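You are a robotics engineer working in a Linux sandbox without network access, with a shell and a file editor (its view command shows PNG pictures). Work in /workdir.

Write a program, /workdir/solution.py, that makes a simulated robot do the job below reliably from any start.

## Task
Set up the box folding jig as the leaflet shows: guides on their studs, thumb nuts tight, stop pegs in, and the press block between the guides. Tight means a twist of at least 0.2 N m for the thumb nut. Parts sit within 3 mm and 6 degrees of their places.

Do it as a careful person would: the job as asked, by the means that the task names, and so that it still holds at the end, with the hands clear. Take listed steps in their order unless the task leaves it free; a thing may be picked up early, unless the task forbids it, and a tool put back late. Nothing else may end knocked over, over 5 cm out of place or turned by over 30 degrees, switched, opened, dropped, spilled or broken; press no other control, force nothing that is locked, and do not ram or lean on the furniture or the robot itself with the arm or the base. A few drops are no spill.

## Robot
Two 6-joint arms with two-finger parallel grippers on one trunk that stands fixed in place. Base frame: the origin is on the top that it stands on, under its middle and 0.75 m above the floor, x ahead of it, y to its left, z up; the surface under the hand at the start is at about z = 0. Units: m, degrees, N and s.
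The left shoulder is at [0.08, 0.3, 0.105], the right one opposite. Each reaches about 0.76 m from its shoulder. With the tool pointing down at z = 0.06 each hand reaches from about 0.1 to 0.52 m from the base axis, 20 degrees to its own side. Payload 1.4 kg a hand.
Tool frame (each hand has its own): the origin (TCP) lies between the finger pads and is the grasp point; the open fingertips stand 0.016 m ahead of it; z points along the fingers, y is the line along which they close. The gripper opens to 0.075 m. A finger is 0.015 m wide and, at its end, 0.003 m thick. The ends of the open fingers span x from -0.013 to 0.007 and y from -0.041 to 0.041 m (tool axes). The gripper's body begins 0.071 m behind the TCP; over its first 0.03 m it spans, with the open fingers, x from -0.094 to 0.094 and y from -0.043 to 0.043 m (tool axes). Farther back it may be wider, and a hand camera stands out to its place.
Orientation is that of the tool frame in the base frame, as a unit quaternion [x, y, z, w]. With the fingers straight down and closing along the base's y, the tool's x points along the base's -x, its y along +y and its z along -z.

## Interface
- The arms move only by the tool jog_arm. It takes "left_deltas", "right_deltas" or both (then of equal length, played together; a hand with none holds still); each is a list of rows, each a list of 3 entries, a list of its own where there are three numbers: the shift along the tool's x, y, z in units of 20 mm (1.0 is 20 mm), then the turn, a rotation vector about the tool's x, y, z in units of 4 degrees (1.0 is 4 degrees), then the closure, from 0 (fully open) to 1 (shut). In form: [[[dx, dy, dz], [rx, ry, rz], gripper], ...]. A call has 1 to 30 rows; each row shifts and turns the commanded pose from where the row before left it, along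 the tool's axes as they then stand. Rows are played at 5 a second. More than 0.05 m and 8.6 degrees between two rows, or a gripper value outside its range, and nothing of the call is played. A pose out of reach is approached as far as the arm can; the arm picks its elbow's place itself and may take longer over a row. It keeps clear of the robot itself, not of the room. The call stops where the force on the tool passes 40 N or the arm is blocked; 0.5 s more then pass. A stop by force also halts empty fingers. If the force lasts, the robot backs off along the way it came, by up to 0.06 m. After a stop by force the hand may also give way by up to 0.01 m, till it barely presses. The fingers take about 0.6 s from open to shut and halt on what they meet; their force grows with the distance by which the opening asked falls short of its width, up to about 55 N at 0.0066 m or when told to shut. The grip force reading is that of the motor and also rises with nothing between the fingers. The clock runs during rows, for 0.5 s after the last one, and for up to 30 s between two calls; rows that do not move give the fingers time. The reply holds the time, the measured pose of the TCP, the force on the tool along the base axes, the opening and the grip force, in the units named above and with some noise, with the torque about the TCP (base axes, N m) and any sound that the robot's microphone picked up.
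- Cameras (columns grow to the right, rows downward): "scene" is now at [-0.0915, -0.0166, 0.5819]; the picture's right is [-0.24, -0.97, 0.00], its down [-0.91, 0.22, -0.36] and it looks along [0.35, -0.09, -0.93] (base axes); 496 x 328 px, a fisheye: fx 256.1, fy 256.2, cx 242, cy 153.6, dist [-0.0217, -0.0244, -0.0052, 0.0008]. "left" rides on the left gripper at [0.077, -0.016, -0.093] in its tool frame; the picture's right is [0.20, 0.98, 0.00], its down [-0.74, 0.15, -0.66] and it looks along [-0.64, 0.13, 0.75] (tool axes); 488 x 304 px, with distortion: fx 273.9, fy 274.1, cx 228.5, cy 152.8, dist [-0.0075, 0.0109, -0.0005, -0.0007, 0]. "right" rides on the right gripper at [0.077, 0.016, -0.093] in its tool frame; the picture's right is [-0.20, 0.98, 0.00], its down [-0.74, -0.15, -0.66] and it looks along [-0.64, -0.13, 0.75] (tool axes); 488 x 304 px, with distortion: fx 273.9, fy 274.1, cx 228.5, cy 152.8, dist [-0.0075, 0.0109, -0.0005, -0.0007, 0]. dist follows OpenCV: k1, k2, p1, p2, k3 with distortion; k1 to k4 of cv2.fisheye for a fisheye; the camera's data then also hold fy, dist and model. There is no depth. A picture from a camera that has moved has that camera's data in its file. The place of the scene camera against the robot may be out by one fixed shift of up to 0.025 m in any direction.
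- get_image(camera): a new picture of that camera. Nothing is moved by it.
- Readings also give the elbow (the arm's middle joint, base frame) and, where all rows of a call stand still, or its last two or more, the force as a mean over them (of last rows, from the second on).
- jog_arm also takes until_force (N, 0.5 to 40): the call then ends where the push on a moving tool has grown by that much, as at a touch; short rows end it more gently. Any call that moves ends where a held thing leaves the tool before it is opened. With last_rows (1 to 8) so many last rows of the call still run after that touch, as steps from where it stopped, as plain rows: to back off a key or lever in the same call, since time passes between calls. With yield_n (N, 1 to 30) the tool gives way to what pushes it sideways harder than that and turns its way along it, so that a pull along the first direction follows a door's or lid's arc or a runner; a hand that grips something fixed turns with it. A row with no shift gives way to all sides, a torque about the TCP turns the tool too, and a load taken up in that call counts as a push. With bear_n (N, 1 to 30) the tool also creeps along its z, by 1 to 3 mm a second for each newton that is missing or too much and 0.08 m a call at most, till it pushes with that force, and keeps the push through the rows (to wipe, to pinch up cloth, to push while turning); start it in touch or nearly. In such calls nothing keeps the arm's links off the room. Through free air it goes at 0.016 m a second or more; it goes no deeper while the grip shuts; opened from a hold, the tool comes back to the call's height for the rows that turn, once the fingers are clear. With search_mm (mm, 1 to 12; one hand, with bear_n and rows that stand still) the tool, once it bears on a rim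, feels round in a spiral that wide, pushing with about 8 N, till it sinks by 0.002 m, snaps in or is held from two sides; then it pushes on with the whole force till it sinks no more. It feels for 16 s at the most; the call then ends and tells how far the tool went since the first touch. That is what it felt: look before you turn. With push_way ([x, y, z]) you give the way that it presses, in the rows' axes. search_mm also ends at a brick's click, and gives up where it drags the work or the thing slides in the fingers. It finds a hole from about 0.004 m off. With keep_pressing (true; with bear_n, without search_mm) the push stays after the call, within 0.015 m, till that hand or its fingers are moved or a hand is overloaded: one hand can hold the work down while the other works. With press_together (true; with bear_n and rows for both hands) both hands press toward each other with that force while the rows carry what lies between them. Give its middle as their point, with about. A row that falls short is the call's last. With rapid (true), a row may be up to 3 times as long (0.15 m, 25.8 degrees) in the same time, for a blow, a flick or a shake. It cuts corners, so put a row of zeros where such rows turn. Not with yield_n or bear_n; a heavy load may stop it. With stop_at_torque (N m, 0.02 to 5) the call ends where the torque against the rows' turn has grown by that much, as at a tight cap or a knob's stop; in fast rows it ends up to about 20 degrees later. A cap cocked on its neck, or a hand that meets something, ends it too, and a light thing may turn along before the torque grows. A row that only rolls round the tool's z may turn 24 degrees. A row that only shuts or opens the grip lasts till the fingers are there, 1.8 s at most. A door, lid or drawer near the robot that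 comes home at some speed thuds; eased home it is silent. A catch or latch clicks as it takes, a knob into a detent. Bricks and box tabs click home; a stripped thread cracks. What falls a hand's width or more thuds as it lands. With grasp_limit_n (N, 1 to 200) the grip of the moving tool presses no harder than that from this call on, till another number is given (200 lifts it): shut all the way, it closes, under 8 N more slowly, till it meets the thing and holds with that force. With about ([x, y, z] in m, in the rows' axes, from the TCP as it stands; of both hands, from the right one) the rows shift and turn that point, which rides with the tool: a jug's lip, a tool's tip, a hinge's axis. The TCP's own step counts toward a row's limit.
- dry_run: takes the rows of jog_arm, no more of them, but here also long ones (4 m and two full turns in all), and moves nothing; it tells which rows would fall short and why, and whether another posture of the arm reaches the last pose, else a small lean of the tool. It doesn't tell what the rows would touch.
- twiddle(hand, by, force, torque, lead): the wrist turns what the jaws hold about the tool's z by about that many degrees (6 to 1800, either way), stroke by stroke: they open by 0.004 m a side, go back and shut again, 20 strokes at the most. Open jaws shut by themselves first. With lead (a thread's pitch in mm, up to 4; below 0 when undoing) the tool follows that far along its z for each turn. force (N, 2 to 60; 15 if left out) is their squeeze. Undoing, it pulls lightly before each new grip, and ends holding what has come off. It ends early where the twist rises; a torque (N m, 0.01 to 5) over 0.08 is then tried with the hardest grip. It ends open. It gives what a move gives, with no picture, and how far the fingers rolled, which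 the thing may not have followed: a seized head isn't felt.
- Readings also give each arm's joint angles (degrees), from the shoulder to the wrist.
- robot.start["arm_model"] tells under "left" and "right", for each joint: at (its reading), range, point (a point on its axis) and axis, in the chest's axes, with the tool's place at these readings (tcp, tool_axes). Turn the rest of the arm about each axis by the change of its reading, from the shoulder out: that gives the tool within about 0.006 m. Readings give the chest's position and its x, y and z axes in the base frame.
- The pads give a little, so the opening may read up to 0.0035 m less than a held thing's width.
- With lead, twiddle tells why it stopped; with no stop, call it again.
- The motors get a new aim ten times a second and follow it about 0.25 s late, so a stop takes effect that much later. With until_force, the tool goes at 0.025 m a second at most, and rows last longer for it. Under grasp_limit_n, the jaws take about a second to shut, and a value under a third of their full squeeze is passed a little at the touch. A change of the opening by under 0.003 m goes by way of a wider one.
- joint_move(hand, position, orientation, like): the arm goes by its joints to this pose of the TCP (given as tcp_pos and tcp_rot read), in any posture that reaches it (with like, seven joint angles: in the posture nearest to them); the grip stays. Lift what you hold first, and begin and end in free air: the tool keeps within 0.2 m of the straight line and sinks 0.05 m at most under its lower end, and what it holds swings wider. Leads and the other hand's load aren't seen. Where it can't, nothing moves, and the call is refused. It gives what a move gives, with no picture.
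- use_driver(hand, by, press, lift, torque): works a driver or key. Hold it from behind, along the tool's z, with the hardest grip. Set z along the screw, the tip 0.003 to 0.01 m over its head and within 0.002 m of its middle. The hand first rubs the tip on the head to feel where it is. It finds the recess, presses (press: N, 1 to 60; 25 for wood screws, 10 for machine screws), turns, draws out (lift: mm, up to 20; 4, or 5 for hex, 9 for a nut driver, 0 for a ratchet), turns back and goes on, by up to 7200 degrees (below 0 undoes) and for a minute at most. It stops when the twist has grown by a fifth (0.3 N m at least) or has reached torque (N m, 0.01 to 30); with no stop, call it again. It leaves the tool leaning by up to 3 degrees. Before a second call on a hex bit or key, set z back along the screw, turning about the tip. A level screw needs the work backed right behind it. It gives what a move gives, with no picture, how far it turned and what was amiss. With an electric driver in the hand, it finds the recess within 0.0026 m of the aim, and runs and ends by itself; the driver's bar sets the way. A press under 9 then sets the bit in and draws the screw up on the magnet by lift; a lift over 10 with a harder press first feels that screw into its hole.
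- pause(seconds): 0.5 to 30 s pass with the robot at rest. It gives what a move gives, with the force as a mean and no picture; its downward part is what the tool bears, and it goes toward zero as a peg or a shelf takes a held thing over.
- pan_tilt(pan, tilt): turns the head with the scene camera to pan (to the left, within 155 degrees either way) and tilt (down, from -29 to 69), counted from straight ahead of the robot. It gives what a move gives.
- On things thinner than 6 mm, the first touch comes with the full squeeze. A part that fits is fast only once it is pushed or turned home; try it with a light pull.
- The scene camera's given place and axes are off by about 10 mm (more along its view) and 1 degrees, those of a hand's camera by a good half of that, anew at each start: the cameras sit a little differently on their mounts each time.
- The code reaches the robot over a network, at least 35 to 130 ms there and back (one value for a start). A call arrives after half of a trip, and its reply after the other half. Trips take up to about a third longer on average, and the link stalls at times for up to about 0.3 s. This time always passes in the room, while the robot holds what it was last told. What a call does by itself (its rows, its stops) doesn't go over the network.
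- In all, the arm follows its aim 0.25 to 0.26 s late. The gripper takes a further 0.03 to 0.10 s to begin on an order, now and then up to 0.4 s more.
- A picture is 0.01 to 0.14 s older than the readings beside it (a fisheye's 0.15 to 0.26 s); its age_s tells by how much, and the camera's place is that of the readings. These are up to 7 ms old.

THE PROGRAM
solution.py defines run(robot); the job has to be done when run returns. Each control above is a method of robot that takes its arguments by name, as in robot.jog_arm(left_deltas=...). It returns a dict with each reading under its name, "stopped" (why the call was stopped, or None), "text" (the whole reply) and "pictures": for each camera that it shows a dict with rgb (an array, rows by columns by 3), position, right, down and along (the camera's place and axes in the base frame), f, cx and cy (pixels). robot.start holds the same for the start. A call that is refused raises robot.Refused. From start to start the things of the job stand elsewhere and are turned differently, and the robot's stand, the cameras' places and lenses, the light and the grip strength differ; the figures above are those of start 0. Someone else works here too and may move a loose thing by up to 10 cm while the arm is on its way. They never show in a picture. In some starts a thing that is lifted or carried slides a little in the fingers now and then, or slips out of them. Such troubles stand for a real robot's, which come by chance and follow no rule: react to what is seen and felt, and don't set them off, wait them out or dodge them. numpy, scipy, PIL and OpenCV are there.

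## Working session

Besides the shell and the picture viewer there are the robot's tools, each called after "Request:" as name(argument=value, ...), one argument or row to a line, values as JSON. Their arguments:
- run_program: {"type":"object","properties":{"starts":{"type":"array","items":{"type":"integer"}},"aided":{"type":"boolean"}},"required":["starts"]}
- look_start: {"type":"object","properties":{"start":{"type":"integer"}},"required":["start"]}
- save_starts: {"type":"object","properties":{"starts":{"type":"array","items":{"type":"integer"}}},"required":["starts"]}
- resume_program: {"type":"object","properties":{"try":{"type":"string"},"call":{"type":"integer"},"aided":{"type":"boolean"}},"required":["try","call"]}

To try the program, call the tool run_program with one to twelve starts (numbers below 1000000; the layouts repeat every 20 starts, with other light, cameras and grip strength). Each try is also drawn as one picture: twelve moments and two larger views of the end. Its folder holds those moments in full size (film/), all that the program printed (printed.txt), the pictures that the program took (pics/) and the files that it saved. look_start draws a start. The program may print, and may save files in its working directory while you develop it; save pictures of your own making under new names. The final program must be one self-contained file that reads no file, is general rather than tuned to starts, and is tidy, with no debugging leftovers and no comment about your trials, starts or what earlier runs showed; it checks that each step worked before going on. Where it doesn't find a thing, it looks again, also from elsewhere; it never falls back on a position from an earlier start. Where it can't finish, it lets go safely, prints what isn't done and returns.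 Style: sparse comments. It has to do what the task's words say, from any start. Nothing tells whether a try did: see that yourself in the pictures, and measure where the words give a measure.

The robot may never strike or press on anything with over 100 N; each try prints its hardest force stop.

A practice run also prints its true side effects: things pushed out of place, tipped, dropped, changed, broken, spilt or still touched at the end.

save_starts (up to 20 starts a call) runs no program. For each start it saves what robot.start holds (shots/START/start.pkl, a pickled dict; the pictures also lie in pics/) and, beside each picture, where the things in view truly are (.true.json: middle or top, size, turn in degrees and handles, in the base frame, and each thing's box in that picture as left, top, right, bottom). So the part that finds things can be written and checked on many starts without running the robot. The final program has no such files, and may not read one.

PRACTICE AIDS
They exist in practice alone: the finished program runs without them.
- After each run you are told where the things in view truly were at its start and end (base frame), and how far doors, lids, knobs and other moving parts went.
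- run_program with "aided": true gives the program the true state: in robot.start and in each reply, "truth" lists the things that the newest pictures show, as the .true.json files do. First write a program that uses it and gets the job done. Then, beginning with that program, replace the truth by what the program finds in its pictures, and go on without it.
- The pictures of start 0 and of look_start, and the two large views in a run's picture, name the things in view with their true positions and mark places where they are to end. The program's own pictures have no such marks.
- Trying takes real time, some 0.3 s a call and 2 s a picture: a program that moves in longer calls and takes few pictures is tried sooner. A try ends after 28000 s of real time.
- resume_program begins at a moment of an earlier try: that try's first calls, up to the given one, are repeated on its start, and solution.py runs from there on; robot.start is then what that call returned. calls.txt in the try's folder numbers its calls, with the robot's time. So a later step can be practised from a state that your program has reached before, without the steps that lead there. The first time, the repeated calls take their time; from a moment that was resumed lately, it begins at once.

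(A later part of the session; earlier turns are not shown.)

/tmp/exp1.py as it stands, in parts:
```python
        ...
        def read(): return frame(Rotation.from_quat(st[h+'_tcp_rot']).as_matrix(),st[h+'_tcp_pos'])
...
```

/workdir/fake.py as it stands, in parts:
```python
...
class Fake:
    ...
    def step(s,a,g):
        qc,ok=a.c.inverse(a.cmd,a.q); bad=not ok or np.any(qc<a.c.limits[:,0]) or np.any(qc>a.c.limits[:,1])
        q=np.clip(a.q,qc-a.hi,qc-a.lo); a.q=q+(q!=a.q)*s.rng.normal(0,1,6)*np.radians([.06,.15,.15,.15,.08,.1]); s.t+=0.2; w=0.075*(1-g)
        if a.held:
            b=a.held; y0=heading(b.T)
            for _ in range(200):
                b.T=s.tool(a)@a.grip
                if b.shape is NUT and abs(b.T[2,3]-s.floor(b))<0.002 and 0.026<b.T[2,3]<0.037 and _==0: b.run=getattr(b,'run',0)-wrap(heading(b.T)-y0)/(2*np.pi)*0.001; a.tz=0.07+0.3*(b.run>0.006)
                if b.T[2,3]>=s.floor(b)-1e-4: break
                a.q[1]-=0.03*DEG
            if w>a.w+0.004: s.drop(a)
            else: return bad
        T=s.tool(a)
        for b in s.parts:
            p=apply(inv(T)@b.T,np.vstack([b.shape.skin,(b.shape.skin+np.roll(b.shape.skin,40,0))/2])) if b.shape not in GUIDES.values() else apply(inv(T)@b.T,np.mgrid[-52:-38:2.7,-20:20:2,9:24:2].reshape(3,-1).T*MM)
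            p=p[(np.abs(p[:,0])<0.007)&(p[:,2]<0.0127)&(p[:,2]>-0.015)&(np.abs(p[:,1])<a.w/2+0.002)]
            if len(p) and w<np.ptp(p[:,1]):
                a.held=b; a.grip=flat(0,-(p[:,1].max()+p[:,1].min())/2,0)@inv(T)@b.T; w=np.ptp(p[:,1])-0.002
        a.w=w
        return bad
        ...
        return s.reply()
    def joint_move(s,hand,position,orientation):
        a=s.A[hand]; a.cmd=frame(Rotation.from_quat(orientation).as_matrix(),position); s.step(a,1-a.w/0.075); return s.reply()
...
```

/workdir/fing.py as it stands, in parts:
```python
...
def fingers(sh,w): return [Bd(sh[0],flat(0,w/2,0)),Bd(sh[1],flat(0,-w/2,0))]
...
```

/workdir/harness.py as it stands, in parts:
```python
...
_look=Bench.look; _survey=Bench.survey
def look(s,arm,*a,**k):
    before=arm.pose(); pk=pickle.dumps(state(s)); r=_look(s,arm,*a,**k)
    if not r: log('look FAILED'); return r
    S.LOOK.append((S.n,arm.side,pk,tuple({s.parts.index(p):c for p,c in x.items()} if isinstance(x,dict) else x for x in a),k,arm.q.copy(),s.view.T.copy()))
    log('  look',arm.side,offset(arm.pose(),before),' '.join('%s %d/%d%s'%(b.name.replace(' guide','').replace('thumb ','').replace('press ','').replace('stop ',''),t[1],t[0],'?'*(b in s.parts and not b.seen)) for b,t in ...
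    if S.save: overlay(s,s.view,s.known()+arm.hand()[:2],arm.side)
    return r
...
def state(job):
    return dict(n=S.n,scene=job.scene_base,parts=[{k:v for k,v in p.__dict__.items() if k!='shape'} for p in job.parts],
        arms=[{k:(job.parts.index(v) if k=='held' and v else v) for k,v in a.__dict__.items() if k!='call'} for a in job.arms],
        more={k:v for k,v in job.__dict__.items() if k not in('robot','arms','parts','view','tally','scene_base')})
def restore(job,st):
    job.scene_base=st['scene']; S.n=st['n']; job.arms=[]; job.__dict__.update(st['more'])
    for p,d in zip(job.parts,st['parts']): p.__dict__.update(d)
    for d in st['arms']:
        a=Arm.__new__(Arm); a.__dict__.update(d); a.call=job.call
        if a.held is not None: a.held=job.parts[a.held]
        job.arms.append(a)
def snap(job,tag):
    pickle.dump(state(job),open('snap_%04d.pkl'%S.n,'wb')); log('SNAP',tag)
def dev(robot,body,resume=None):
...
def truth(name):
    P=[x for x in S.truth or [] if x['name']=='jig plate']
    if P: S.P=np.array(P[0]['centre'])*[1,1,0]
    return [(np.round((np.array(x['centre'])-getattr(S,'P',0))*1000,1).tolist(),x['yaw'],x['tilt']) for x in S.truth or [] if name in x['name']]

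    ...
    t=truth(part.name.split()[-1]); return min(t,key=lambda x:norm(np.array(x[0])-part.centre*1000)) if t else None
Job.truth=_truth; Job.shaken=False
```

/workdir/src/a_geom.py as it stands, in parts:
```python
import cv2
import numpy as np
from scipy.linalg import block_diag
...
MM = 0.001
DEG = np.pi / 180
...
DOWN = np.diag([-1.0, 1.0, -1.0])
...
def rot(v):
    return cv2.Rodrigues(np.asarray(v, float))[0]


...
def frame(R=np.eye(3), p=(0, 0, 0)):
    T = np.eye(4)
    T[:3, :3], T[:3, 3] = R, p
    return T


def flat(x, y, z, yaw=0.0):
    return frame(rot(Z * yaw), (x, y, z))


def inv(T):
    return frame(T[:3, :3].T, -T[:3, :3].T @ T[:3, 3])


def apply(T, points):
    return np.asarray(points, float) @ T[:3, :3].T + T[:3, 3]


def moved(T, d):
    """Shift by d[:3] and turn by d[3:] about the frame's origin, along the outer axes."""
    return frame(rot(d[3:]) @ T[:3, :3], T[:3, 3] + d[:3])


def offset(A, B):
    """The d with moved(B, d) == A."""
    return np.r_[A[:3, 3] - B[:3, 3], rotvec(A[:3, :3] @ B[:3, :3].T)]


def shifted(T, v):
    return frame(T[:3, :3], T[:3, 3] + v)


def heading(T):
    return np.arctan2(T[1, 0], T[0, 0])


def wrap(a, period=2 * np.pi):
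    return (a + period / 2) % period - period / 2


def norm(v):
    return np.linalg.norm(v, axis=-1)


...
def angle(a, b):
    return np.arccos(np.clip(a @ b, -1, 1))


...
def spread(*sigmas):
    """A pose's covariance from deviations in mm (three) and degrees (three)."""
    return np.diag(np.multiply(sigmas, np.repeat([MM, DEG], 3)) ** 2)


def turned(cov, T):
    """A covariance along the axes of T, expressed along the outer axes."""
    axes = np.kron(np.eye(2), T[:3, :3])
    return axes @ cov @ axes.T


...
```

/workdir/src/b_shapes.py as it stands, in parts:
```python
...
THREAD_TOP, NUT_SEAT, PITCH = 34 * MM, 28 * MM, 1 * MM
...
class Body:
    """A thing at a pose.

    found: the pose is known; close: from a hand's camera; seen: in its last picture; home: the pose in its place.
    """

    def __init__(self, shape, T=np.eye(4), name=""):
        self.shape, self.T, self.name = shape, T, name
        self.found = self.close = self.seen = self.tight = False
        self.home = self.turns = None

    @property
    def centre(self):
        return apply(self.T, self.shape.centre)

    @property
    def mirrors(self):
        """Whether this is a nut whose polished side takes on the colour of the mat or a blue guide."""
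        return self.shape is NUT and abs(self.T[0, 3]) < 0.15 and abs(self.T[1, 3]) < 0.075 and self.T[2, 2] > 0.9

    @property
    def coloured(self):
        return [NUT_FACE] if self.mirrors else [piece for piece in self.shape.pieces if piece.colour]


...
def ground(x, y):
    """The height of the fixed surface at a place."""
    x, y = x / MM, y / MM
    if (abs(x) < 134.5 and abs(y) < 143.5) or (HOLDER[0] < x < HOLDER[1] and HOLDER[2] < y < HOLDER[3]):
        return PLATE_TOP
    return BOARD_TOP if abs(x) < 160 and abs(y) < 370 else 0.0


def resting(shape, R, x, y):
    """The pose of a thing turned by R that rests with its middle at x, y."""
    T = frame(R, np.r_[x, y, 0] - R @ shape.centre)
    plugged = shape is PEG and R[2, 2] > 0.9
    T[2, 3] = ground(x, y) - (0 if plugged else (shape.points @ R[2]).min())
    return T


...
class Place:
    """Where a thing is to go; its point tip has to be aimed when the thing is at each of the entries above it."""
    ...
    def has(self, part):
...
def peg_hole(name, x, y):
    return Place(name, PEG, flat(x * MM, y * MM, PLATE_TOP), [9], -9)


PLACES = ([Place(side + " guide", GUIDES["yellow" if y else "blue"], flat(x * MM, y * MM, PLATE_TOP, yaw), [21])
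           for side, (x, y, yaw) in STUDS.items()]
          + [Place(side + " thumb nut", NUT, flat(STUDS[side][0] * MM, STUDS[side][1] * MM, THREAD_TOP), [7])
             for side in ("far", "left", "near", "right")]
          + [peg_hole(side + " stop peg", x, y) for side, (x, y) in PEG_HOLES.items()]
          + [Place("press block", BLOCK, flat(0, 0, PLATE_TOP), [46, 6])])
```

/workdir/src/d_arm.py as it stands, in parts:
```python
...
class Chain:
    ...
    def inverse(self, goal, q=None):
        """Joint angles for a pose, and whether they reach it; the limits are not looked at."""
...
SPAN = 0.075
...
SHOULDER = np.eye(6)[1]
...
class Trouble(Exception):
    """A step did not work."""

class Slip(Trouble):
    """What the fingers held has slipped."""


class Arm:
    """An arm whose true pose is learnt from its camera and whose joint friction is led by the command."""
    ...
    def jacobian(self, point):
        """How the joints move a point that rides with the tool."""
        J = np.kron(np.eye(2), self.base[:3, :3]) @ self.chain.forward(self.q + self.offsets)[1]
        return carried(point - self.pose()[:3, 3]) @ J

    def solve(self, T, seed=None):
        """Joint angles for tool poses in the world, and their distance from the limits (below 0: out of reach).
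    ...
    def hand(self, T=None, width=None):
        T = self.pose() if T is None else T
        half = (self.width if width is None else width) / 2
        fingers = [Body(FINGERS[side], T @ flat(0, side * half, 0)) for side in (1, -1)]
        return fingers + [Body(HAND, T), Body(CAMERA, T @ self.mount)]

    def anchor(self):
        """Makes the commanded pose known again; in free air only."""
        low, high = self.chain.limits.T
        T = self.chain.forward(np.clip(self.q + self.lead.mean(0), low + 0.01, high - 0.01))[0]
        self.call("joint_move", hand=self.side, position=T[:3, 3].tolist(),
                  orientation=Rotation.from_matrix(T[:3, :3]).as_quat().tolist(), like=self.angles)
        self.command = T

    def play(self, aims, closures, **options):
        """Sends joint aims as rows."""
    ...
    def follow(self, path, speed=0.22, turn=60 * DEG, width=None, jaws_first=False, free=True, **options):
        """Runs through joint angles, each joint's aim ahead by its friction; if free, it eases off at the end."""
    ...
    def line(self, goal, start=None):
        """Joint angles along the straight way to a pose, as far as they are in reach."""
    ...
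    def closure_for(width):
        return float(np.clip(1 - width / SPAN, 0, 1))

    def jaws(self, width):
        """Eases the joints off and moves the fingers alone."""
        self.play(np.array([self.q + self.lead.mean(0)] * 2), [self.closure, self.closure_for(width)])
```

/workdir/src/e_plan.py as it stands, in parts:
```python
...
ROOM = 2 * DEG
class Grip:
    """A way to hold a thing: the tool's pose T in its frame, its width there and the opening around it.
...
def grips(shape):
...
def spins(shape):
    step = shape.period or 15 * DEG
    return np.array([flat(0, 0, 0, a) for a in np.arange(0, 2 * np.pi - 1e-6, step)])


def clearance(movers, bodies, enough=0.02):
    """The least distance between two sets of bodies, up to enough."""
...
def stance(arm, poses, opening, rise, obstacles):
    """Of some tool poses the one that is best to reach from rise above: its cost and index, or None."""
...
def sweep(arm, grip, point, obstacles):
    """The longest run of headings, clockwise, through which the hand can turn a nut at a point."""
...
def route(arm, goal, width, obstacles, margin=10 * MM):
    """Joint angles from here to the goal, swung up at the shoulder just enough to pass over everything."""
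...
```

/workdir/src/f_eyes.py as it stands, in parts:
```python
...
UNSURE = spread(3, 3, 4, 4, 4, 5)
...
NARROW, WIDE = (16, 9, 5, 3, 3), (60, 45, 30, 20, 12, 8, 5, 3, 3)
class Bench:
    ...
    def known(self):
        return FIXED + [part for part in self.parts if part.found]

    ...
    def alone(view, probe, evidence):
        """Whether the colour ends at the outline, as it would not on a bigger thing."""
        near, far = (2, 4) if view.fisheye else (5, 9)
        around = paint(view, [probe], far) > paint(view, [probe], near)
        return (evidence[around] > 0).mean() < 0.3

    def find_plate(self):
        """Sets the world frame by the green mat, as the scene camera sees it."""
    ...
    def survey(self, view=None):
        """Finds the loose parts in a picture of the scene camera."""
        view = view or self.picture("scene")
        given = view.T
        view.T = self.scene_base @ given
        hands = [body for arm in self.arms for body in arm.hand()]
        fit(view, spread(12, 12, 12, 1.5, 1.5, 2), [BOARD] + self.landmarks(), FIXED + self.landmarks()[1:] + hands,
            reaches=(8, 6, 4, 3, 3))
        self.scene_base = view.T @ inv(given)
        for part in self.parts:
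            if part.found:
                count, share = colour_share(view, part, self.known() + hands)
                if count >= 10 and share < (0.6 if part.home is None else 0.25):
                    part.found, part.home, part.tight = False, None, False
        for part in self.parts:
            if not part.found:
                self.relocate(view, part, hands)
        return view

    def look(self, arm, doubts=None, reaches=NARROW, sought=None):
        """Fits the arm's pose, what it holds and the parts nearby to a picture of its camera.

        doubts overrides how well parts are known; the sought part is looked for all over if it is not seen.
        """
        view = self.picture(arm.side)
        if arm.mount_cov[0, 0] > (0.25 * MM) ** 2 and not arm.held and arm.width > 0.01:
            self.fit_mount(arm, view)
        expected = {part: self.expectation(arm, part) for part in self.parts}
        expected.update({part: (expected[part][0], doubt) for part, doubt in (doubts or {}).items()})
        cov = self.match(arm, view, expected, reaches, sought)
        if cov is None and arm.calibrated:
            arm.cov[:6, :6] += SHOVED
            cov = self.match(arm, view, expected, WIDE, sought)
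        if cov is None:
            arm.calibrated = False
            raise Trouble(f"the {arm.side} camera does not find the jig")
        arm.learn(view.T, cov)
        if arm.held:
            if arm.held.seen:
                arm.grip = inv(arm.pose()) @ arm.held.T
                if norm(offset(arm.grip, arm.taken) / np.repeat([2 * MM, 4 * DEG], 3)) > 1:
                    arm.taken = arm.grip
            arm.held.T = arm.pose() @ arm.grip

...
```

```bash
cd /workdir; cat > src/g_moves.py <<'E'
from f_eyes import *  # build: drop


# ---------------------------------------------------------------- handling

def log(*a):  # build: drop
    pass  # build: drop


class Handler(Bench):
    """Moves of one arm: going, taking, fitting and letting go."""

    def start(self):
        self.find_plate()
        self.arms = [Arm(self.call, side, self.robot.start, self.scene_base) for side in ("left", "right")]
        for arm in self.arms:
            arm.anchor()
            arm.follow([arm.q - 3 * DEG * SHOULDER, self.parking(arm)], width=SPAN)
            arm.parked = True
        self.survey()

    @staticmethod
    def parking(arm):
        side = 1 if arm.side == "left" else -1
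        return arm.chain.inverse(frame(rot(Z * side * 0.5) @ DOWN, (0.28, side * 0.43, 0.135)))[0]

    def park(self, *arms):
        for arm in arms or self.arms:
            if not arm.parked:
                self.travel(arm, self.parking(arm))
                arm.parked = True

    def engage(self, arm):
        """Clears the table for an arm. True if it had yet to be calibrated."""
        self.park(*(other for other in self.arms if other is not arm))
        arm.anchor()
        fresh = not arm.calibrated
        if fresh:
            self.calibrate(arm)
        return fresh

    def travel(self, arm, q, width=None):
        """Goes to joint angles over whatever is in the way."""
        span = arm.width if width is None else max(arm.width, width)
        arm.follow(route(arm, q, span, self.obstacles(arm.held)), width=width)

    def visit(self, arm, point, distance, roll=0.0, width=SPAN):
        """Goes where the hand's camera sees a point well. False if there is no such place."""
        choices = [(yaw, tilt) for yaw in np.arange(-180, 180, 15) for tilt in (0, 10, -10, 20, 30, 40)]
        poses = np.array([frame(rot(Z * yaw * DEG) @ rot(-Y * tilt * DEG) @ DOWN, point) @ flat(0.012, 0, -distance)
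                          for yaw, tilt in choices])
        q, room = arm.solve(poses)
        costs = (np.array(choices)[:, 1] / 15) ** 2 + (q[:, 5] - roll) ** 2 * 3
        for k in np.argsort(costs):
            if room[k] > ROOM and clearance(arm.hand(poses[k], width), self.obstacles(arm.held)) > 12 * MM:
                self.travel(arm, q[k], width)
                return True
        return False

    def calibrate(self, arm):
        """Learns the arm's errors from three views of the mat."""
        views = 0
        for roll, width in ((-1.2, SPAN), (0.0, 0.03), (1.2, 0.055), (0.6, SPAN), (-0.6, 0.04), (0.0, SPAN)):
            if self.visit(arm, MAT.centre, 0.11 - 0.01 * views, roll if arm.side == "left" else -roll, width):
                with suppress(Lost):
                    self.look(arm, reaches=WIDE[2 * (views > 1):])
                    views += 1
            if views == 3:
                arm.calibrated = True
                return
        raise Trouble(f"the {arm.side} camera did not find the mat")

    @staticmethod
    def above(arm, T, rise):
        """Joint angles that put the tool about rise over a pose."""
        path = arm.line(shifted(T, Z * rise), arm.solve(T)[0])
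        short = T[2, 3] + rise - arm.pose(path[-1])[2, 3]
        return path[-1] - SHOULDER * short / norm((inv(arm.base) @ T)[:2, 3] - arm.chain.points[0, :2])

    @staticmethod
    def reach(arm, goal, tolerance=2 * MM, tries=2):
        """Goes straight to a tool pose and corrects what the friction leaves."""
        for _ in range(tries):
            arm.follow(arm.line(goal), 0.08)
            if norm(offset(goal, arm.pose())[:3]) < tolerance:
                break

    @staticmethod
    def rise(arm, height, width=None):
        """Sets the fingers, if asked, and goes straight up."""
        path = arm.line(shifted(arm.pose(), Z * height))
        short = arm.pose()[2, 3] + height - arm.pose(path[-1])[2, 3]
        path = np.vstack([path, path[-1] - SHOULDER * short / 0.45])
        arm.follow(path, 0.08, width=width, jaws_first=width is not None)

    def pick(self, arm, part, grip, turn):
        """Takes a part. False if a closer look calls for a new plan."""
        before, rough = part.T, not part.close

        def goal():
            return part.T @ turn @ grip.T

        def height():
            return apply(part.T, part.shape.points)[:, 2].max() + 24 * MM

        def astray():
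            d = offset(part.T, before)
            swing = norm(d[3:]) if part.shape.period else angle(part.T[:3, 2], before[:3, 2])
            return (not part.found or norm(d[:3]) > 12 * MM or swing > 12 * DEG
                    or clearance(arm.hand(goal(), grip.opening), self.obstacles(part), ROOM) < 0.5 * MM)

        steep, roll = angle(goal()[:3, 2], -Z) > 32 * DEG, arm.solve(goal())[0][5]
        if (rough or steep) and any(self.visit(arm, part.centre, distance, roll, SPAN if rough else grip.opening)
                                    for distance in (0.05 + 0.03 * rough, 0.11)):
            self.look(arm, sought=part)
            part.close = True
            if rough or astray():
                return False
        self.travel(arm, self.above(arm, goal(), height() - goal()[2, 3]), grip.opening)
        self.look(arm, sought=None if steep else part)
        if astray():
            return False
        for _ in range(3):
            self.reach(arm, goal())
            self.look(arm)
            log("at part", offset(goal(), arm.pose()), part.seen)  # build: drop
            if astray() or norm(offset(goal(), arm.pose())[:3]) < 2.5 * MM:
                break
        if astray() or norm(offset(goal(), arm.pose())[:3]) > 5 * MM:
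            self.rise(arm, height() - arm.pose()[2, 3])
            return False
        part.T = part.T @ turn
        self.grasp(arm, part, grip)
        return True

    def grasp(self, arm, part, grip):
        """Shuts the fingers, which centre the part between them, and lifts it."""
        height = arm.pose()[2, 3]
        nominal = inv(grip.T)
        d = offset(inv(arm.pose()) @ part.T, nominal)
        middle = apply(inv(arm.pose()), part.centre)
        arm.taken = moved(nominal, np.r_[0, 0, 0, 0, d[4], 0])
        arm.taken[[0, 2], 3] += (middle - apply(arm.taken, part.shape.centre))[[0, 2]]
        arm.held, arm.grip = part, arm.taken
        self.rise(arm, 24 * MM, 0.0)
        log("width", arm.width, "rose", arm.pose()[2, 3] - height)  # build: drop
        if not -4.5 * MM < arm.width - grip.width < 3 * MM or arm.pose()[2, 3] < height + 10 * MM:
            if arm.width > 3 * MM:
                self.reach(arm, shifted(arm.pose(), Z * (height - arm.pose()[2, 3])), tries=1)
            self.release(arm, 25 * MM)
            part.close = False
            raise Trouble(f"the {part.name} was not lifted")

    @staticmethod
    def trim(arm, point, aim):
        """Brings a point of the held part over an aim by the wrist's joints alone."""
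        for _ in range(3):
            here = apply(arm.held.T, point)
            miss = (aim - here)[:2]
            log("trim", miss * 1000)  # build: drop
            if norm(miss) < 0.6 * MM:
                break
            arm.follow([arm.q + np.r_[0, 0, 0, np.linalg.solve(arm.jacobian(here)[:2, 3:5], miss), 0]])

    def watch(self, arm):
        """Looks at the held part, more widely if it has slid in the fingers."""
        self.look(arm)
        if not arm.held.seen:
            self.look(arm, {arm.held: turned(spread(6, 0.7, 6, 2, 15, 2), arm.pose())}, WIDE[1:])
        if not arm.held.seen:
            raise Trouble(f"the {arm.held.name} does not sit in the fingers as it should")

    def enter(self, arm, goal, tip, entry, bias):
        """Aims the held part and lowers it past an entry by the shoulder alone, which keeps the aim.

        True if it sank.
        """
        part = arm.held
        hover = shifted(goal, Z * (entry + 4 * MM))
        slack = 2.5 * MM if part.shape is BLOCK and entry > 0.02 else 0.7 * MM
        self.reach(arm, hover @ inv(arm.grip), 3 * MM)
        for _ in range(3):
            self.watch(arm)
            here = apply(part.T, tip)
            drift = arm.jacobian(here)[:3, 1]
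            aim = apply(goal, tip) + Z * entry + bias
            aim = aim + drift / drift[2] * (here[2] - aim[2])
            miss = norm((aim - here)[:2])
            log("hover", offset(part.T, goal), "miss", (aim - here)[:2] * 1000, "grip", offset(arm.grip, arm.taken))  # build: drop
            if miss > 4 * MM or norm(offset(part.T, goal)[3:5]) > 3 * DEG:
                self.reach(arm, hover @ inv(arm.grip), 3 * MM)
                continue
            if miss > slack:
                self.trim(arm, tip, aim)
            if miss < max(slack, 2 * MM):
                break
        log("MISS", (aim - apply(part.T, tip))[:2] * 1000)  # build: drop
        depth = part.T[2, 3] - goal[2, 3] - entry + 9 * MM
        arm.follow([arm.q - SHOULDER * depth / drift[2]], 0.03, free=False)
        log("sunk", part.name, offset(part.T, goal), arm.force)  # build: drop
        return part.T[2, 3] - goal[2, 3] < entry - 3.5 * MM

    def insert(self, arm, place, goal):
        """Fits the held part, aiming a little aside where it does not go in."""
        for attempt in range(7):
            bias = rot(Z * attempt * 2.4) @ X * 1.3 * MM * (attempt > 1)
            if all(self.enter(arm, goal, place.tip, entry, bias) for entry in place.entries) and self.lower(arm, goal):
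                return
            self.rise(arm, goal[2, 3] + place.entry + 7 * MM - arm.held.T[2, 3])
        raise Trouble(f"the {arm.held.name} did not go into its place")

    @staticmethod
    def lower(arm, goal):
        """Presses the held part lightly down to a pose. True if it got there."""
        for push in (3 * MM, 8 * MM):
            if arm.held.T[2, 3] - goal[2, 3] > 1 * MM:
                arm.follow(arm.line(shifted(goal, -Z * push) @ inv(arm.grip)), 0.04, free=False)
                log("seat", offset(arm.held.T, goal), arm.force)  # build: drop
            if arm.held.T[2, 3] - goal[2, 3] < 2 * MM:
                return True
        return False

    def release(self, arm, height):
        arm.held = None
        self.rise(arm, height, min(max(arm.width, 8 * MM) + 12 * MM, SPAN))

    def put(self, arm, place, turn):
        """Sets the held part at a place, lets go and looks how it sits. False if it was not seen again."""
        part, goal = arm.held, place.T @ turn
        if norm(offset(part.T, goal)[[0, 1, 5]] / (8 * MM, 8 * MM, 8 * DEG)) > 1:
            self.travel(arm, self.above(arm, goal @ inv(arm.grip), place.entry + 16 * MM))
        self.watch(arm)
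        if place.entry:
            self.insert(arm, place, goal)
        else:
            self.lower(arm, goal)
        top = apply(part.T, part.shape.points)[:, 2].max()
        self.release(arm, top + 20 * MM - arm.pose()[2, 3])
        last, roll = None, arm.q[5]
        for swing in (0, 1, -1):
            if not swing or self.visit(arm, apply(place.T, part.shape.centre), 0.07, roll + swing * 1.2, 0.06):
                part.T, part.found = goal, True
                self.look(arm, {part: UNSURE}, sought=part)
                log("put", place.name, part.seen, offset(part.T, goal))  # build: drop
                if part.seen and part.shape is BLOCK:
                    self.look(arm)
                    log("put", place.name, part.seen, offset(part.T, goal))  # build: drop
                if part.seen:
                    last = part.T
                    if place.has(part) or not place.entry or norm(offset(part.T, goal)[:3]) > 0.02:
                        break
        part.T, part.found = goal if last is None else last, True
        part.seen = last is not None
        return part.seen
E
cat > src/h_job.py <<'E'
from g_moves import *  # build: drop


# ---------------------------------------------------------------- the job

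SPOTS = [(-85, -85), (-85, 65), (85, -65), (85, 85), (0, 0), (-45, -210), (-45, -290), (-120, -175), (-120, 180),
         (-45, 210), (-45, 290), (65, 210), (65, 290), (65, -260)]
LIGHT_GRIP = 23.5 * MM
TIGHT = 0.48  # N m as read: well above the 0.2 asked for plus the joints' friction


class Winder:
    """The arm, grip and headings with which a nut on its stud is turned in the longest strokes."""

    def __init__(self, arms, nut, obstacles):
        options = [(arm, grip, sweep(arm, grip, np.r_[nut.home[:2, 3], NUT_SEAT], obstacles))
                   for arm in arms for grip in (Grip(0, 8, tilt, 25.5, 39) for tilt in range(14, 30, 3))]
        self.arm, self.grip, self.yaws = max(options, key=lambda option: len(option[2]) - option[1].cost
                                             - 4 * option[0].parked)
        self.nut = nut
        if len(self.yaws) < 10:
            raise Trouble("there is no room to turn it")

    def pose(self, yaw):
        return flat(*self.nut.home[:3, 3], yaw) @ self.grip.T

    def yaw(self):
        middle = np.mean(self.yaws)
        return middle + wrap(heading(self.arm.pose() @ inv(self.grip.T)) - middle)

    def arc(self, end):
        yaws = np.linspace(self.yaw(), end, int(abs(end - self.yaw()) / (5 * DEG)) + 2)[1:]
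        return self.arm.solve([self.pose(yaw) for yaw in yaws])[0]

    def count(self, turns):
        """Notes how many turns the nut has yet to go."""
        self.nut.turns = turns
        self.nut.home = flat(*self.nut.home[:2, 3], np.clip(NUT_SEAT + PITCH * turns, NUT_SEAT, THREAD_TOP))

    def go_round(self, yaw):
        """Brings the open fingers round to a heading, with the nut midway between them."""
        if abs(yaw - self.yaw()) > 3 * DEG or self.arm.width < self.grip.opening - 3 * MM:
            self.arm.follow(self.arc(yaw), turn=110 * DEG, width=self.grip.opening, jaws_first=True)
        for _ in range(4):
            miss = (inv(self.arm.pose()) @ self.pose(yaw))[:3, 3]
            log("round", miss * 1000)  # build: drop
            if norm(miss / (3.5 * MM, 2.2 * MM, 3.5 * MM)) < 1:
                return
            self.arm.follow(self.arm.line(self.pose(yaw)), 0.08)
        if norm(miss) > 5 * MM:
            raise Trouble("the fingers did not come round it")

    def stroke(self):
        """Turns the nut with a grip so light that it slips once the nut is down."""
        self.go_round(self.yaws[0])
        begin = self.yaw()
        with suppress(Slip):
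            end = max(self.yaws[-1], begin - self.nut.turns * 2 * np.pi - 20 * DEG)
            self.arm.follow(self.arc(end), turn=110 * DEG, width=LIGHT_GRIP, jaws_first=True, free=False)
        self.count(self.nut.turns - (begin - self.yaw()) / (2 * np.pi))
        log("turned", np.degrees(begin - self.yaw()), self.nut.turns, self.arm.force, self.arm.torque, self.arm.width)  # build: drop

    def twist(self):
        """Turns on in small steps with the full grip. True if the nut got tight."""
        yaw = min(np.mean(self.yaws) + 24 * DEG, self.yaws[0])
        self.go_round(yaw)
        with suppress(Slip):
            self.arm.jaws(0.0)
            for step in range(1, 13):
                self.arm.play(np.array([self.arc(yaw - step * 4 * DEG)[-1] + self.arm.lead.mean(0)] * 2), [1.0] * 2)
                log("twist", step, self.arm.force, self.arm.torque, self.arm.width)  # build: drop
                if self.arm.torque[2] > TIGHT:
                    return True
        return False


class Job(Handler):
    def spots(self, shape, rests, besides=None):
        """Free places to set a thing down at."""
        others = [body for body in self.known() if body not in (BOARD, PLATE, MAT, besides)]
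        places = []
        for rest in rests:
            if shape is PEG and rest[2, 2] > 0.9:
                places += [peg_hole("holder", x, y) for x, y in HOLDER_HOLES]
                continue
            period = shape.period if abs(rest[2, 2]) > 0.9 else 2 * np.pi
            yaws = np.arange(0, period - 0.1 if period else 0.1, np.pi / 2 if shape.period else np.pi / 4)
            places += [Place("spot", shape, resting(shape, rot(Z * yaw) @ rest, x * MM, y * MM))
                       for x, y in SPOTS for yaw in yaws]
        return [place for place in places
                if clearance([Body(shape, place.T)], [b for b in others if b is not RACK or not place.entry]) > 8 * MM
                and np.ptp([ground(*p[:2]) for p in apply(place.T, shape.points)]) == 0]

    def holds(self, stop, options, besides):
        """For each arm and grip that can serve a place: the cost and the thing's turn about its axis."""
        turns, obstacles, found = spins(stop.shape), self.obstacles(*besides), {}
        for grip in options:
            poses = stop.T @ turns @ grip.T
            level = np.flatnonzero((np.abs(poses[:, 2, 1]) < (0.5 if stop.shape.period else 0.2))
                                   & (poses[:, 2, 2] < -0.55))
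            for arm in self.arms:
                best = len(level) and stance(arm, poses[level], grip.opening, min(stop.entry, 0.03) + 8 * MM, obstacles)
                if best:
                    found[arm, grip] = best[0] + grip.cost / 2 + 0.1 * arm.parked, turns[level[best[1]]]
        return found

    def plan(self, place, parts):
        """The first leg of the cheapest way for one of the parts to a place, by way of spots if need be."""
        shape, options, table = place.shape, grips(place.shape), {}
        only = parts[0] if len(parts) == 1 else None

        def serving(stop, part=only):
            if stop not in table:
                table[stop] = self.holds(stop, options, [part])
            return table[stop]

        def extend(ways, stop):
            found = [(cost + here[key][0] + there[0], serving(stop),
                      first or (part, *key, here[key][1], stop, there[1]), part)
                     for cost, here, first, part in ways for key, there in serving(stop).items() if key in here]
            return sorted(found, key=lambda way: way[0])[:1]

        ways = [(0.0, serving(Place("", shape, part.T, [4]), part), None, part) for part in parts]
        lowest = min(part.T[2, 2] for part in parts)
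        rests = [rest for rest in shape.rests if shape is PEG or rest[2, 2] > min(lowest - 0.5, 0.9)]
        done, stops = extend(ways, place), None
        for relays in (1, 2, 3):
            if done and done[0][0] < 5 * relays:
                break
            stops = stops or self.spots(shape, rests, only)
            ways = [(way[0] + 3, *way[1:]) for stop in stops for way in extend(ways, stop)]
            done = sorted(done + extend(ways, place), key=lambda way: way[0])
        if not done:
            for part in parts:
                part.found = part.found and part.close and part.seen
            raise Trouble(f"no way to take the {parts[0].name} to its place")
        log("plan", place.name, done[0][0], done[0][2][1].side, done[0][2][4].name, done[0][2][4].T[:3, 3] * 1000, done[0][2][2].cost)  # build: drop
        return done[0][2]

    def seek(self, found):
        """Looks over the table, from above and then with the hands' cameras, until found() holds."""
        if not found():
            self.park()
            self.survey()
        for arm, side in zip(self.arms, (1, -1)):
            for x, y in ((0, 260), (-70, 70), (70, 70), (-110, 260), (90, 260), (0, 370), (-190, 120)):
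                if not found():
                    self.engage(arm)
                    if self.visit(arm, np.multiply((x, side * y, 20), MM), 0.09):
                        self.look(arm)

    def candidates(self, place):
        """The loose parts for a place; only the nearest if that one is in the way there."""
        def loose():
            return [part for part in self.parts if part.shape is place.shape and part.found and part.home is None]

        def distance(part):
            return norm(part.centre - apply(place.T, part.shape.centre))

        self.seek(loose)
        if not loose():
            raise Trouble("the part was not found")
        nearest = min(loose(), key=distance)
        return [nearest] if distance(nearest) < 0.04 + 2 * nearest.shape.radius else loose()

    def occupant(self, place):
        """The part that is in a place, if any."""
        for part in self.parts:
            if place.has(part) and part.found and (part.seen or part.home is not None):
                if part.home is None:
                    part.home, part.turns = place.T, (THREAD_TOP - NUT_SEAT) / PITCH + 0.1
                return part
        return None

    def fill(self, place):
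        """Brings a part to its place."""
        for _ in range(12):
            if self.occupant(place):
                return
            part, arm, grip, turn, stop, final = self.plan(place, self.candidates(place))
            if not self.engage(arm) and self.pick(arm, part, grip, turn) and not self.put(arm, stop, final):
                self.park()
                self.survey()
                part.seen = part.found and place.has(part)
        raise Trouble("it did not get there")

    def gauge(self, winder):
        """Looks how high the nut stands, and corrects the count of turns if that is far out."""
        nut = winder.nut
        self.look(winder.arm, {nut: spread(0.5, 0.5, 2, 1, 1, 1)})
        log("nut", nut.seen, nut.T[2, 3] * 1000, nut.home[2, 3] * 1000, self.truth(nut))  # build: drop
        agrees = not nut.seen or abs(nut.T[2, 3] - nut.home[2, 3]) < 1.8 * MM
        if not agrees:
            winder.count((min(nut.T[2, 3], THREAD_TOP) - NUT_SEAT) / PITCH)
        return agrees

    def tighten(self, nut):
        """Runs a nut down its stud and twists it tight."""
        winder = Winder(self.arms, nut, self.obstacles(nut))
        arm, start = winder.arm, winder.yaws[0]
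        log("sweep", arm.side, winder.grip.cost, np.degrees([start, winder.yaws[-1]]))  # build: drop
        self.engage(arm)
        self.travel(arm, self.above(arm, winder.pose(start), 20 * MM), winder.grip.opening)
        self.gauge(winder)
        self.reach(arm, winder.pose(start))
        for stroke in range(45):
            if nut.turns > 0:
                winder.go_round(start)
                if stroke % 2 == 0:
                    self.gauge(winder)
                winder.stroke()
                continue
            nut.tight = winder.twist()
            arm.jaws(winder.grip.opening)
            nut.tight &= self.gauge(winder)
            if nut.tight:
                self.rise(arm, 22 * MM)
                return
            winder.count(max(nut.turns, 0.3))
        raise Trouble("it did not get tight")

    def recover(self):
        """Frees the hands after a failed step: what is held is set down, and what was dropped is looked for."""
        for arm in self.arms:
            part = arm.held
            if part and arm.width < 3 * MM:
                part.found, arm.held = False, None
            if arm.held:
                self.rise(arm, 15 * MM)
                self.set_aside(arm)
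            elif not arm.parked:
                width = arm.width + 10 * MM if arm.closure > arm.closure_for(arm.width) + 0.01 else arm.width
                self.rise(arm, max(0.1 - arm.pose()[2, 3], 5 * MM), np.clip(width, 0.03, SPAN))
                if part:
                    arm.anchor()
                    if not self.visit(arm, np.r_[part.centre[:2], 0.03], 0.09, arm.q[5]):
                        arm.jaws(SPAN)
                    self.look(arm, sought=part)
                    self.seek(lambda: part.found)

    def set_aside(self, arm):
        """Puts the held part down at the nearest free spot, else right where it is."""
        part = arm.held
        turns, obstacles = spins(part.shape), self.obstacles(part)
        rest = max(part.shape.rests, key=lambda rest: rest[2] @ part.T[2, :3])
        for spot in sorted(self.spots(part.shape, [rest], part), key=lambda spot: norm(spot.T[:2, 3] - part.T[:2, 3])):
            poses = spot.T @ turns @ inv(arm.grip)
            best = not spot.entry and stance(arm, poses, arm.width + 12 * MM, 20 * MM, obstacles)
            if best:
                goal = spot.T @ turns[best[1]]
                self.travel(arm, self.above(arm, poses[best[1]], 16 * MM))
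                break
        else:
            goal = resting(part.shape, part.T[:3, :3], *part.centre[:2])
        self.lower(arm, goal)
        self.release(arm, 45 * MM)
        part.close = False

    def attempt(self, step, *arguments):
        """Does a step, with fresh starts after trouble. Gives the last trouble if it never worked."""
        trouble = None
        for _ in range(7):
            try:
                if trouble:
                    self.recover()
                step(*arguments)
                return None
            except (Trouble, self.robot.Refused) as error:
                log("TROUBLE", error)  # build: drop
                trouble = str(error)
        return trouble

    def complete(self, place):
        self.fill(place)
        part = self.occupant(place)
        if part.shape is NUT and not part.tight:
            self.tighten(part)

    def done(self, place):
        part = self.occupant(place)
        return bool(part) and (part.tight or part.shape is not NUT)

    def inspect(self):
        self.park()
        self.survey()

    def leave(self):
        self.recover()
        self.park()


def run(robot):
    job = Job(robot)
    trouble = job.attempt(job.start)
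    for _ in range(3):
        for place in PLACES:
            trouble = trouble or job.attempt(job.complete, place)
        trouble = trouble or job.attempt(job.inspect)
        if trouble or all(job.done(place) for place in PLACES):
            break
    if trouble:
        print("Stopped:", trouble)
        job.attempt(job.leave)
    undone = [place.name for place in PLACES if not job.done(place)]
    print("Not done: " + ", ".join(undone) if undone else "The jig is set up.")
E
python - <<'E'
def sub(p,pairs):
    s=open(p).read()
    for a,b in pairs:
        assert a in s,(p,a)
        s=s.replace(a,b,1)
    open(p,'w').write(s)
sub('/workdir/src/a_geom.py',[("import cv2\n","from contextlib import suppress\n\nimport cv2\n")])
sub('/workdir/src/f_eyes.py',[('raise Trouble(f"the {arm.side} camera does not find the jig")','raise Lost(f"the {arm.side} camera does not find the jig")')])
sub('/workdir/src/d_arm.py',[('''class Slip(Trouble):''','''class Lost(Trouble):
    """A picture does not fit the jig."""


class Slip(Trouble):''')])
sub('/workdir/harness.py',[("r=_look(s,arm,*a,**k)\n    if not r: log('look FAILED'); return r\n","k2={x:(s.parts.index(y) if x=='sought' and y else y) for x,y in k.items()}; r=None\n    try: _look(s,arm,*a,**k)\n    except Lost as e: log('look FAILED'); r=e\n"),
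("for x in a),k,arm.q","for x in a),k2,arm.q"),
("arm.side)\n    return r\n","arm.side)\n    if r: raise r\n"),
("; Job.shaken=False","")])
E
```

```text
(no output)
```

```bash
cd /workdir; cat > ed.py <<'E'
def sub(p,*pairs):
    p='/workdir/'+p; s=open(p).read()
    for a,b in zip(pairs[::2],pairs[1::2]):
        assert s.count(a)==1,(p,s.count(a),a)
        s=s.replace(a,b,1)
    open(p,'w').write(s)
E
python - <<'E'
from ed import sub
sub('src/b_shapes.py',"        self.home = self.turns = None\n","        self.place = self.home = self.turns = None\n",
"    found: the pose is known; close: from a hand's camera; seen: in its last picture; home: the pose in its place.\n",
"    found: the pose is known; close: from a hand's camera; seen: in its last picture; home: the pose in its place.\n")
sub('src/f_eyes.py','''            if part.found:
                count, share''','''            if part.found and not part.tight:
                count, share''',"part.found, part.home, part.tight = False, None, False","part.found, part.place, part.home = False, None, None")
sub('src/g_moves.py','''        self.find_plate()
        self.arms = [Arm(self.call, side, self.robot.start, self.scene_base) for side in ("left", "right")]
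''','''        if not self.arms:
            self.find_plate()
            self.arms = [Arm(self.call, side, self.robot.start, self.scene_base) for side in ("left", "right")]
''',
'''        if (rough or steep) and any(self.visit(arm, part.centre, distance, roll, SPAN if rough else grip.opening)
                                    for distance in (0.05 + 0.03 * rough, 0.11)):
            self.look(arm, sought=part)
            part.close = True
            if rough or astray():
                return False
''','''        if (rough or steep) and self.examine(arm, part, 0.08 if rough else 0.05, roll) and (rough or astray()):
            return False
''',
'''    def pick(self''','''    def examine(self, arm, part, distance=0.08, roll=0.0):
        """Looks at a part from close by. False if the camera cannot get there."""
        if not any(self.visit(arm, part.centre, away, roll) for away in (distance, 0.11)):
            return False
        self.look(arm, sought=part)
        part.close = True
        return True

    def pick(self''')
sub('src/h_job.py','''        if not done:
            for part in parts:
                part.found = part.found and part.close and part.seen
            raise Trouble(f"no way to take the {parts[0].name} to its place")
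''','''        if not done:
            return None
''',
'''            if place.has(part) and part.found and (part.seen or part.home is not None):
                if part.home is None:
                    part.home, part.turns = place.T, (THREAD_TOP - NUT_SEAT) / PITCH + 0.1
                return part
        return None
''','''            if part.place is None and part.seen and place.has(part):
                part.place, part.home, part.turns = place, place.T, (THREAD_TOP - NUT_SEAT) / PITCH + 0.1
            if part.place is place:
                return part
        return None
''',
'''            part, arm, grip, turn, stop, final = self.plan(place, self.candidates(place))
''','''            parts = self.candidates(place)
            way = self.plan(place, parts)
            if not way:
                for part in parts:
                    arm = self.arms[int(part.centre[1] < 0)]
                    self.engage(arm)
                    self.examine(arm, part)
                raise Trouble(f"no way to take the {parts[0].name} to its place")
            part, arm, grip, turn, stop, final = way
''',
'''                width = arm.width + 10 * MM if arm.closure > arm.closure_for(arm.width) + 0.01 else arm.width
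                self.rise(arm, max(0.1 - arm.pose()[2, 3], 5 * MM), np.clip(width, 0.03, SPAN))
                if part:
                    arm.anchor()
                    if not self.visit(arm, np.r_[part.centre[:2], 0.03], 0.09, arm.q[5]):
                        arm.jaws(SPAN)
                    self.look(arm, sought=part)
                    self.seek(lambda: part.found)
''','''                gripping = 3 * MM < arm.width < 0.03 and not part
                self.rise(arm, max(0.1 - arm.pose()[2, 3], 5 * MM), arm.width + 8 * MM if gripping else None)
                if part:
                    arm.anchor()
                    if self.visit(arm, np.r_[part.centre[:2], 0.03], 0.1, arm.q[5]):
                        self.look(arm, sought=part)
                    self.seek(lambda: part.found)
''')
sub('fake.py',"def joint_move(s,hand,position,orientation):","def joint_move(s,hand,position,orientation,like=None):","0.07+0.3*(b.run>0.006)","0.07+0.45*(b.run>0.006)")
sub('harness.py',"{k:v for k,v in p.__dict__.items() if k!='shape'}","{k:(PLACES.index(v) if k=='place' and v else v) for k,v in p.__dict__.items() if k!='shape'}",
"    for p,d in zip(job.parts,st['parts']): p.__dict__.update(d)\n","    for p,d in zip(job.parts,st['parts']):\n        p.__dict__.update(d)\n        if p.place is not None: p.place=PLACES[p.place]\n",
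"Job.truth=_truth","""Job.truth=_truth
_complete=Job.complete
def complete(j,place):
    d=j.done(place); _complete(j,place)
    if not d: snap(j,place.name)
Job.complete=complete
def whole(robot,resume=None):
    def body(j):
        h_job.Job=lambda r:j
        h_job.run(j.robot)
    dev(robot,body,resume)
def force_drops(robot,chance=1.0,shapes=None):
    rng=np.random.default_rng(int(robot.start['pictures']['scene']['rgb'].sum())); _put=Handler.put; had=set()
    def put(s,arm,place,turn):
        if place in PLACES and place not in had and (shapes is None or place.shape in shapes):
            had.add(place)
            if rng.random()<chance:
                path=route(arm,s.above(arm,place.T@turn@inv(arm.grip),place.entry+16*MM),arm.width,s.obstacles(arm.held))
                k=max(int(len(path)*rng.uniform(0.2,1.0)),2); play=arm.play; w=arm.closure_for(arm.width+0.012); part=arm.held
                def p2(aims,closures,**o):
                    m=min(5,len(aims)-1); play(aims,list(closures[:-m])+[w]*m,**o)
                arm.play=p2
                try: arm.follow(path[:k])
                finally: del arm.play
                arm.held=None; s.rise(arm,0.03); arm.jaws(0.0); arm.held=part; part.T=arm.pose()@arm.grip
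                log('DROPPED',part.name,k,len(path),s.truth(part))
                raise Slip('forced')
        return _put(s,arm,place,turn)
    Handler.put=put
def no_tightening():
    def t(j,nut): nut.tight=True
    Job.tighten=t
""")
E
cat > solution.py <<'E'
import sys; sys.path.insert(0,'/workdir')
from harness import *
def run(robot): whole(robot)
E
export OMP_NUM_THREADS=1 OPENBLAS_NUM_THREADS=1; (python fake.py 12 > /tmp/o12 2>&1 &  python fake.py 16 > /tmp/o16 2>&1; wait); cat /tmp/o12 /tmp/o16; grep -h "plan\|TROUBLE\|END\|sweep\|FAIL" /tmp/fk12/log.txt /tmp/fk16/log.txt | cut -c1-150
```

```text
ands)
    ~~~~~~~~~~~~~^^^^^^^^^^^^^^^^^^^
  File "/workdir/src/f_eyes.py", line 75, in relocate
    starts += [T] * self.alone(view, Body(part.shape, T), evidence)
              ~~~~^~~~~~~~~~~~~~~~~~~~~~~~~~~~~~~~~~~~~~~~~~~~~~~~~
TypeError: can't multiply sequence by non-int of type 'numpy.bool'

blue guide [ 49.8 209.7   8. ] -176 1.0
blue guide [ 49.9 309.9   8. ] 174 1.0
yellow guide [-57.9 231.8   8. ] 158 1.0
yellow guide [-75.1 309.8   8. ] -173 1.0
stop peg [-115. -227.   20.] 0 1.0
stop peg [-115. -293.   20.] 0 1.0
wooden press block [  70. -260.    8.] -180 1.0
thumb nut [ -48. -187.    8.] 0 1.0
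thumb nut [ -48. -239.    8.] 0 1.0
thumb nut [ -48. -291.    8.] 0 1.0
thumb nut [ -48. -343.    8.] 0 1.0
ands)
    ~~~~~~~~~~~~~^^^^^^^^^^^^^^^^^^^
  File "/workdir/src/f_eyes.py", line 75, in relocate
    starts += [T] * self.alone(view, Body(part.shape, T), evidence)
              ~~~~^~~~~~~~~~~~~~~~~~~~~~~~~~~~~~~~~~~~~~~~~~~~~~~~~
TypeError: can't multiply sequence by non-int of type 'numpy.bool'

blue guide [ 49.8 209.7   8. ] -176 1.0
blue guide [ 49.9 309.9   8. ] 174 1.0
yellow guide [-21.3 210.9   8. ] 41 1.0
yellow guide [-75.1 309.8   8. ] -173 1.0
stop peg [-117.2 -164.5   16. ] -89 0.0
stop peg [-115. -293.   20.] 0 1.0
wooden press block [  70. -260.    8.] -180 1.0
thumb nut [ -48. -187.    8.] 0 1.0
thumb nut [ -48. -239.    8.] 0 1.0
thumb nut [ -48. -291.    8.] 0 1.0
thumb nut [ -48. -343.    8.] 0 1.0
[8 8s r1] END real 1 cpu 2
[8 9s r1] END real 1 cpu 2
```

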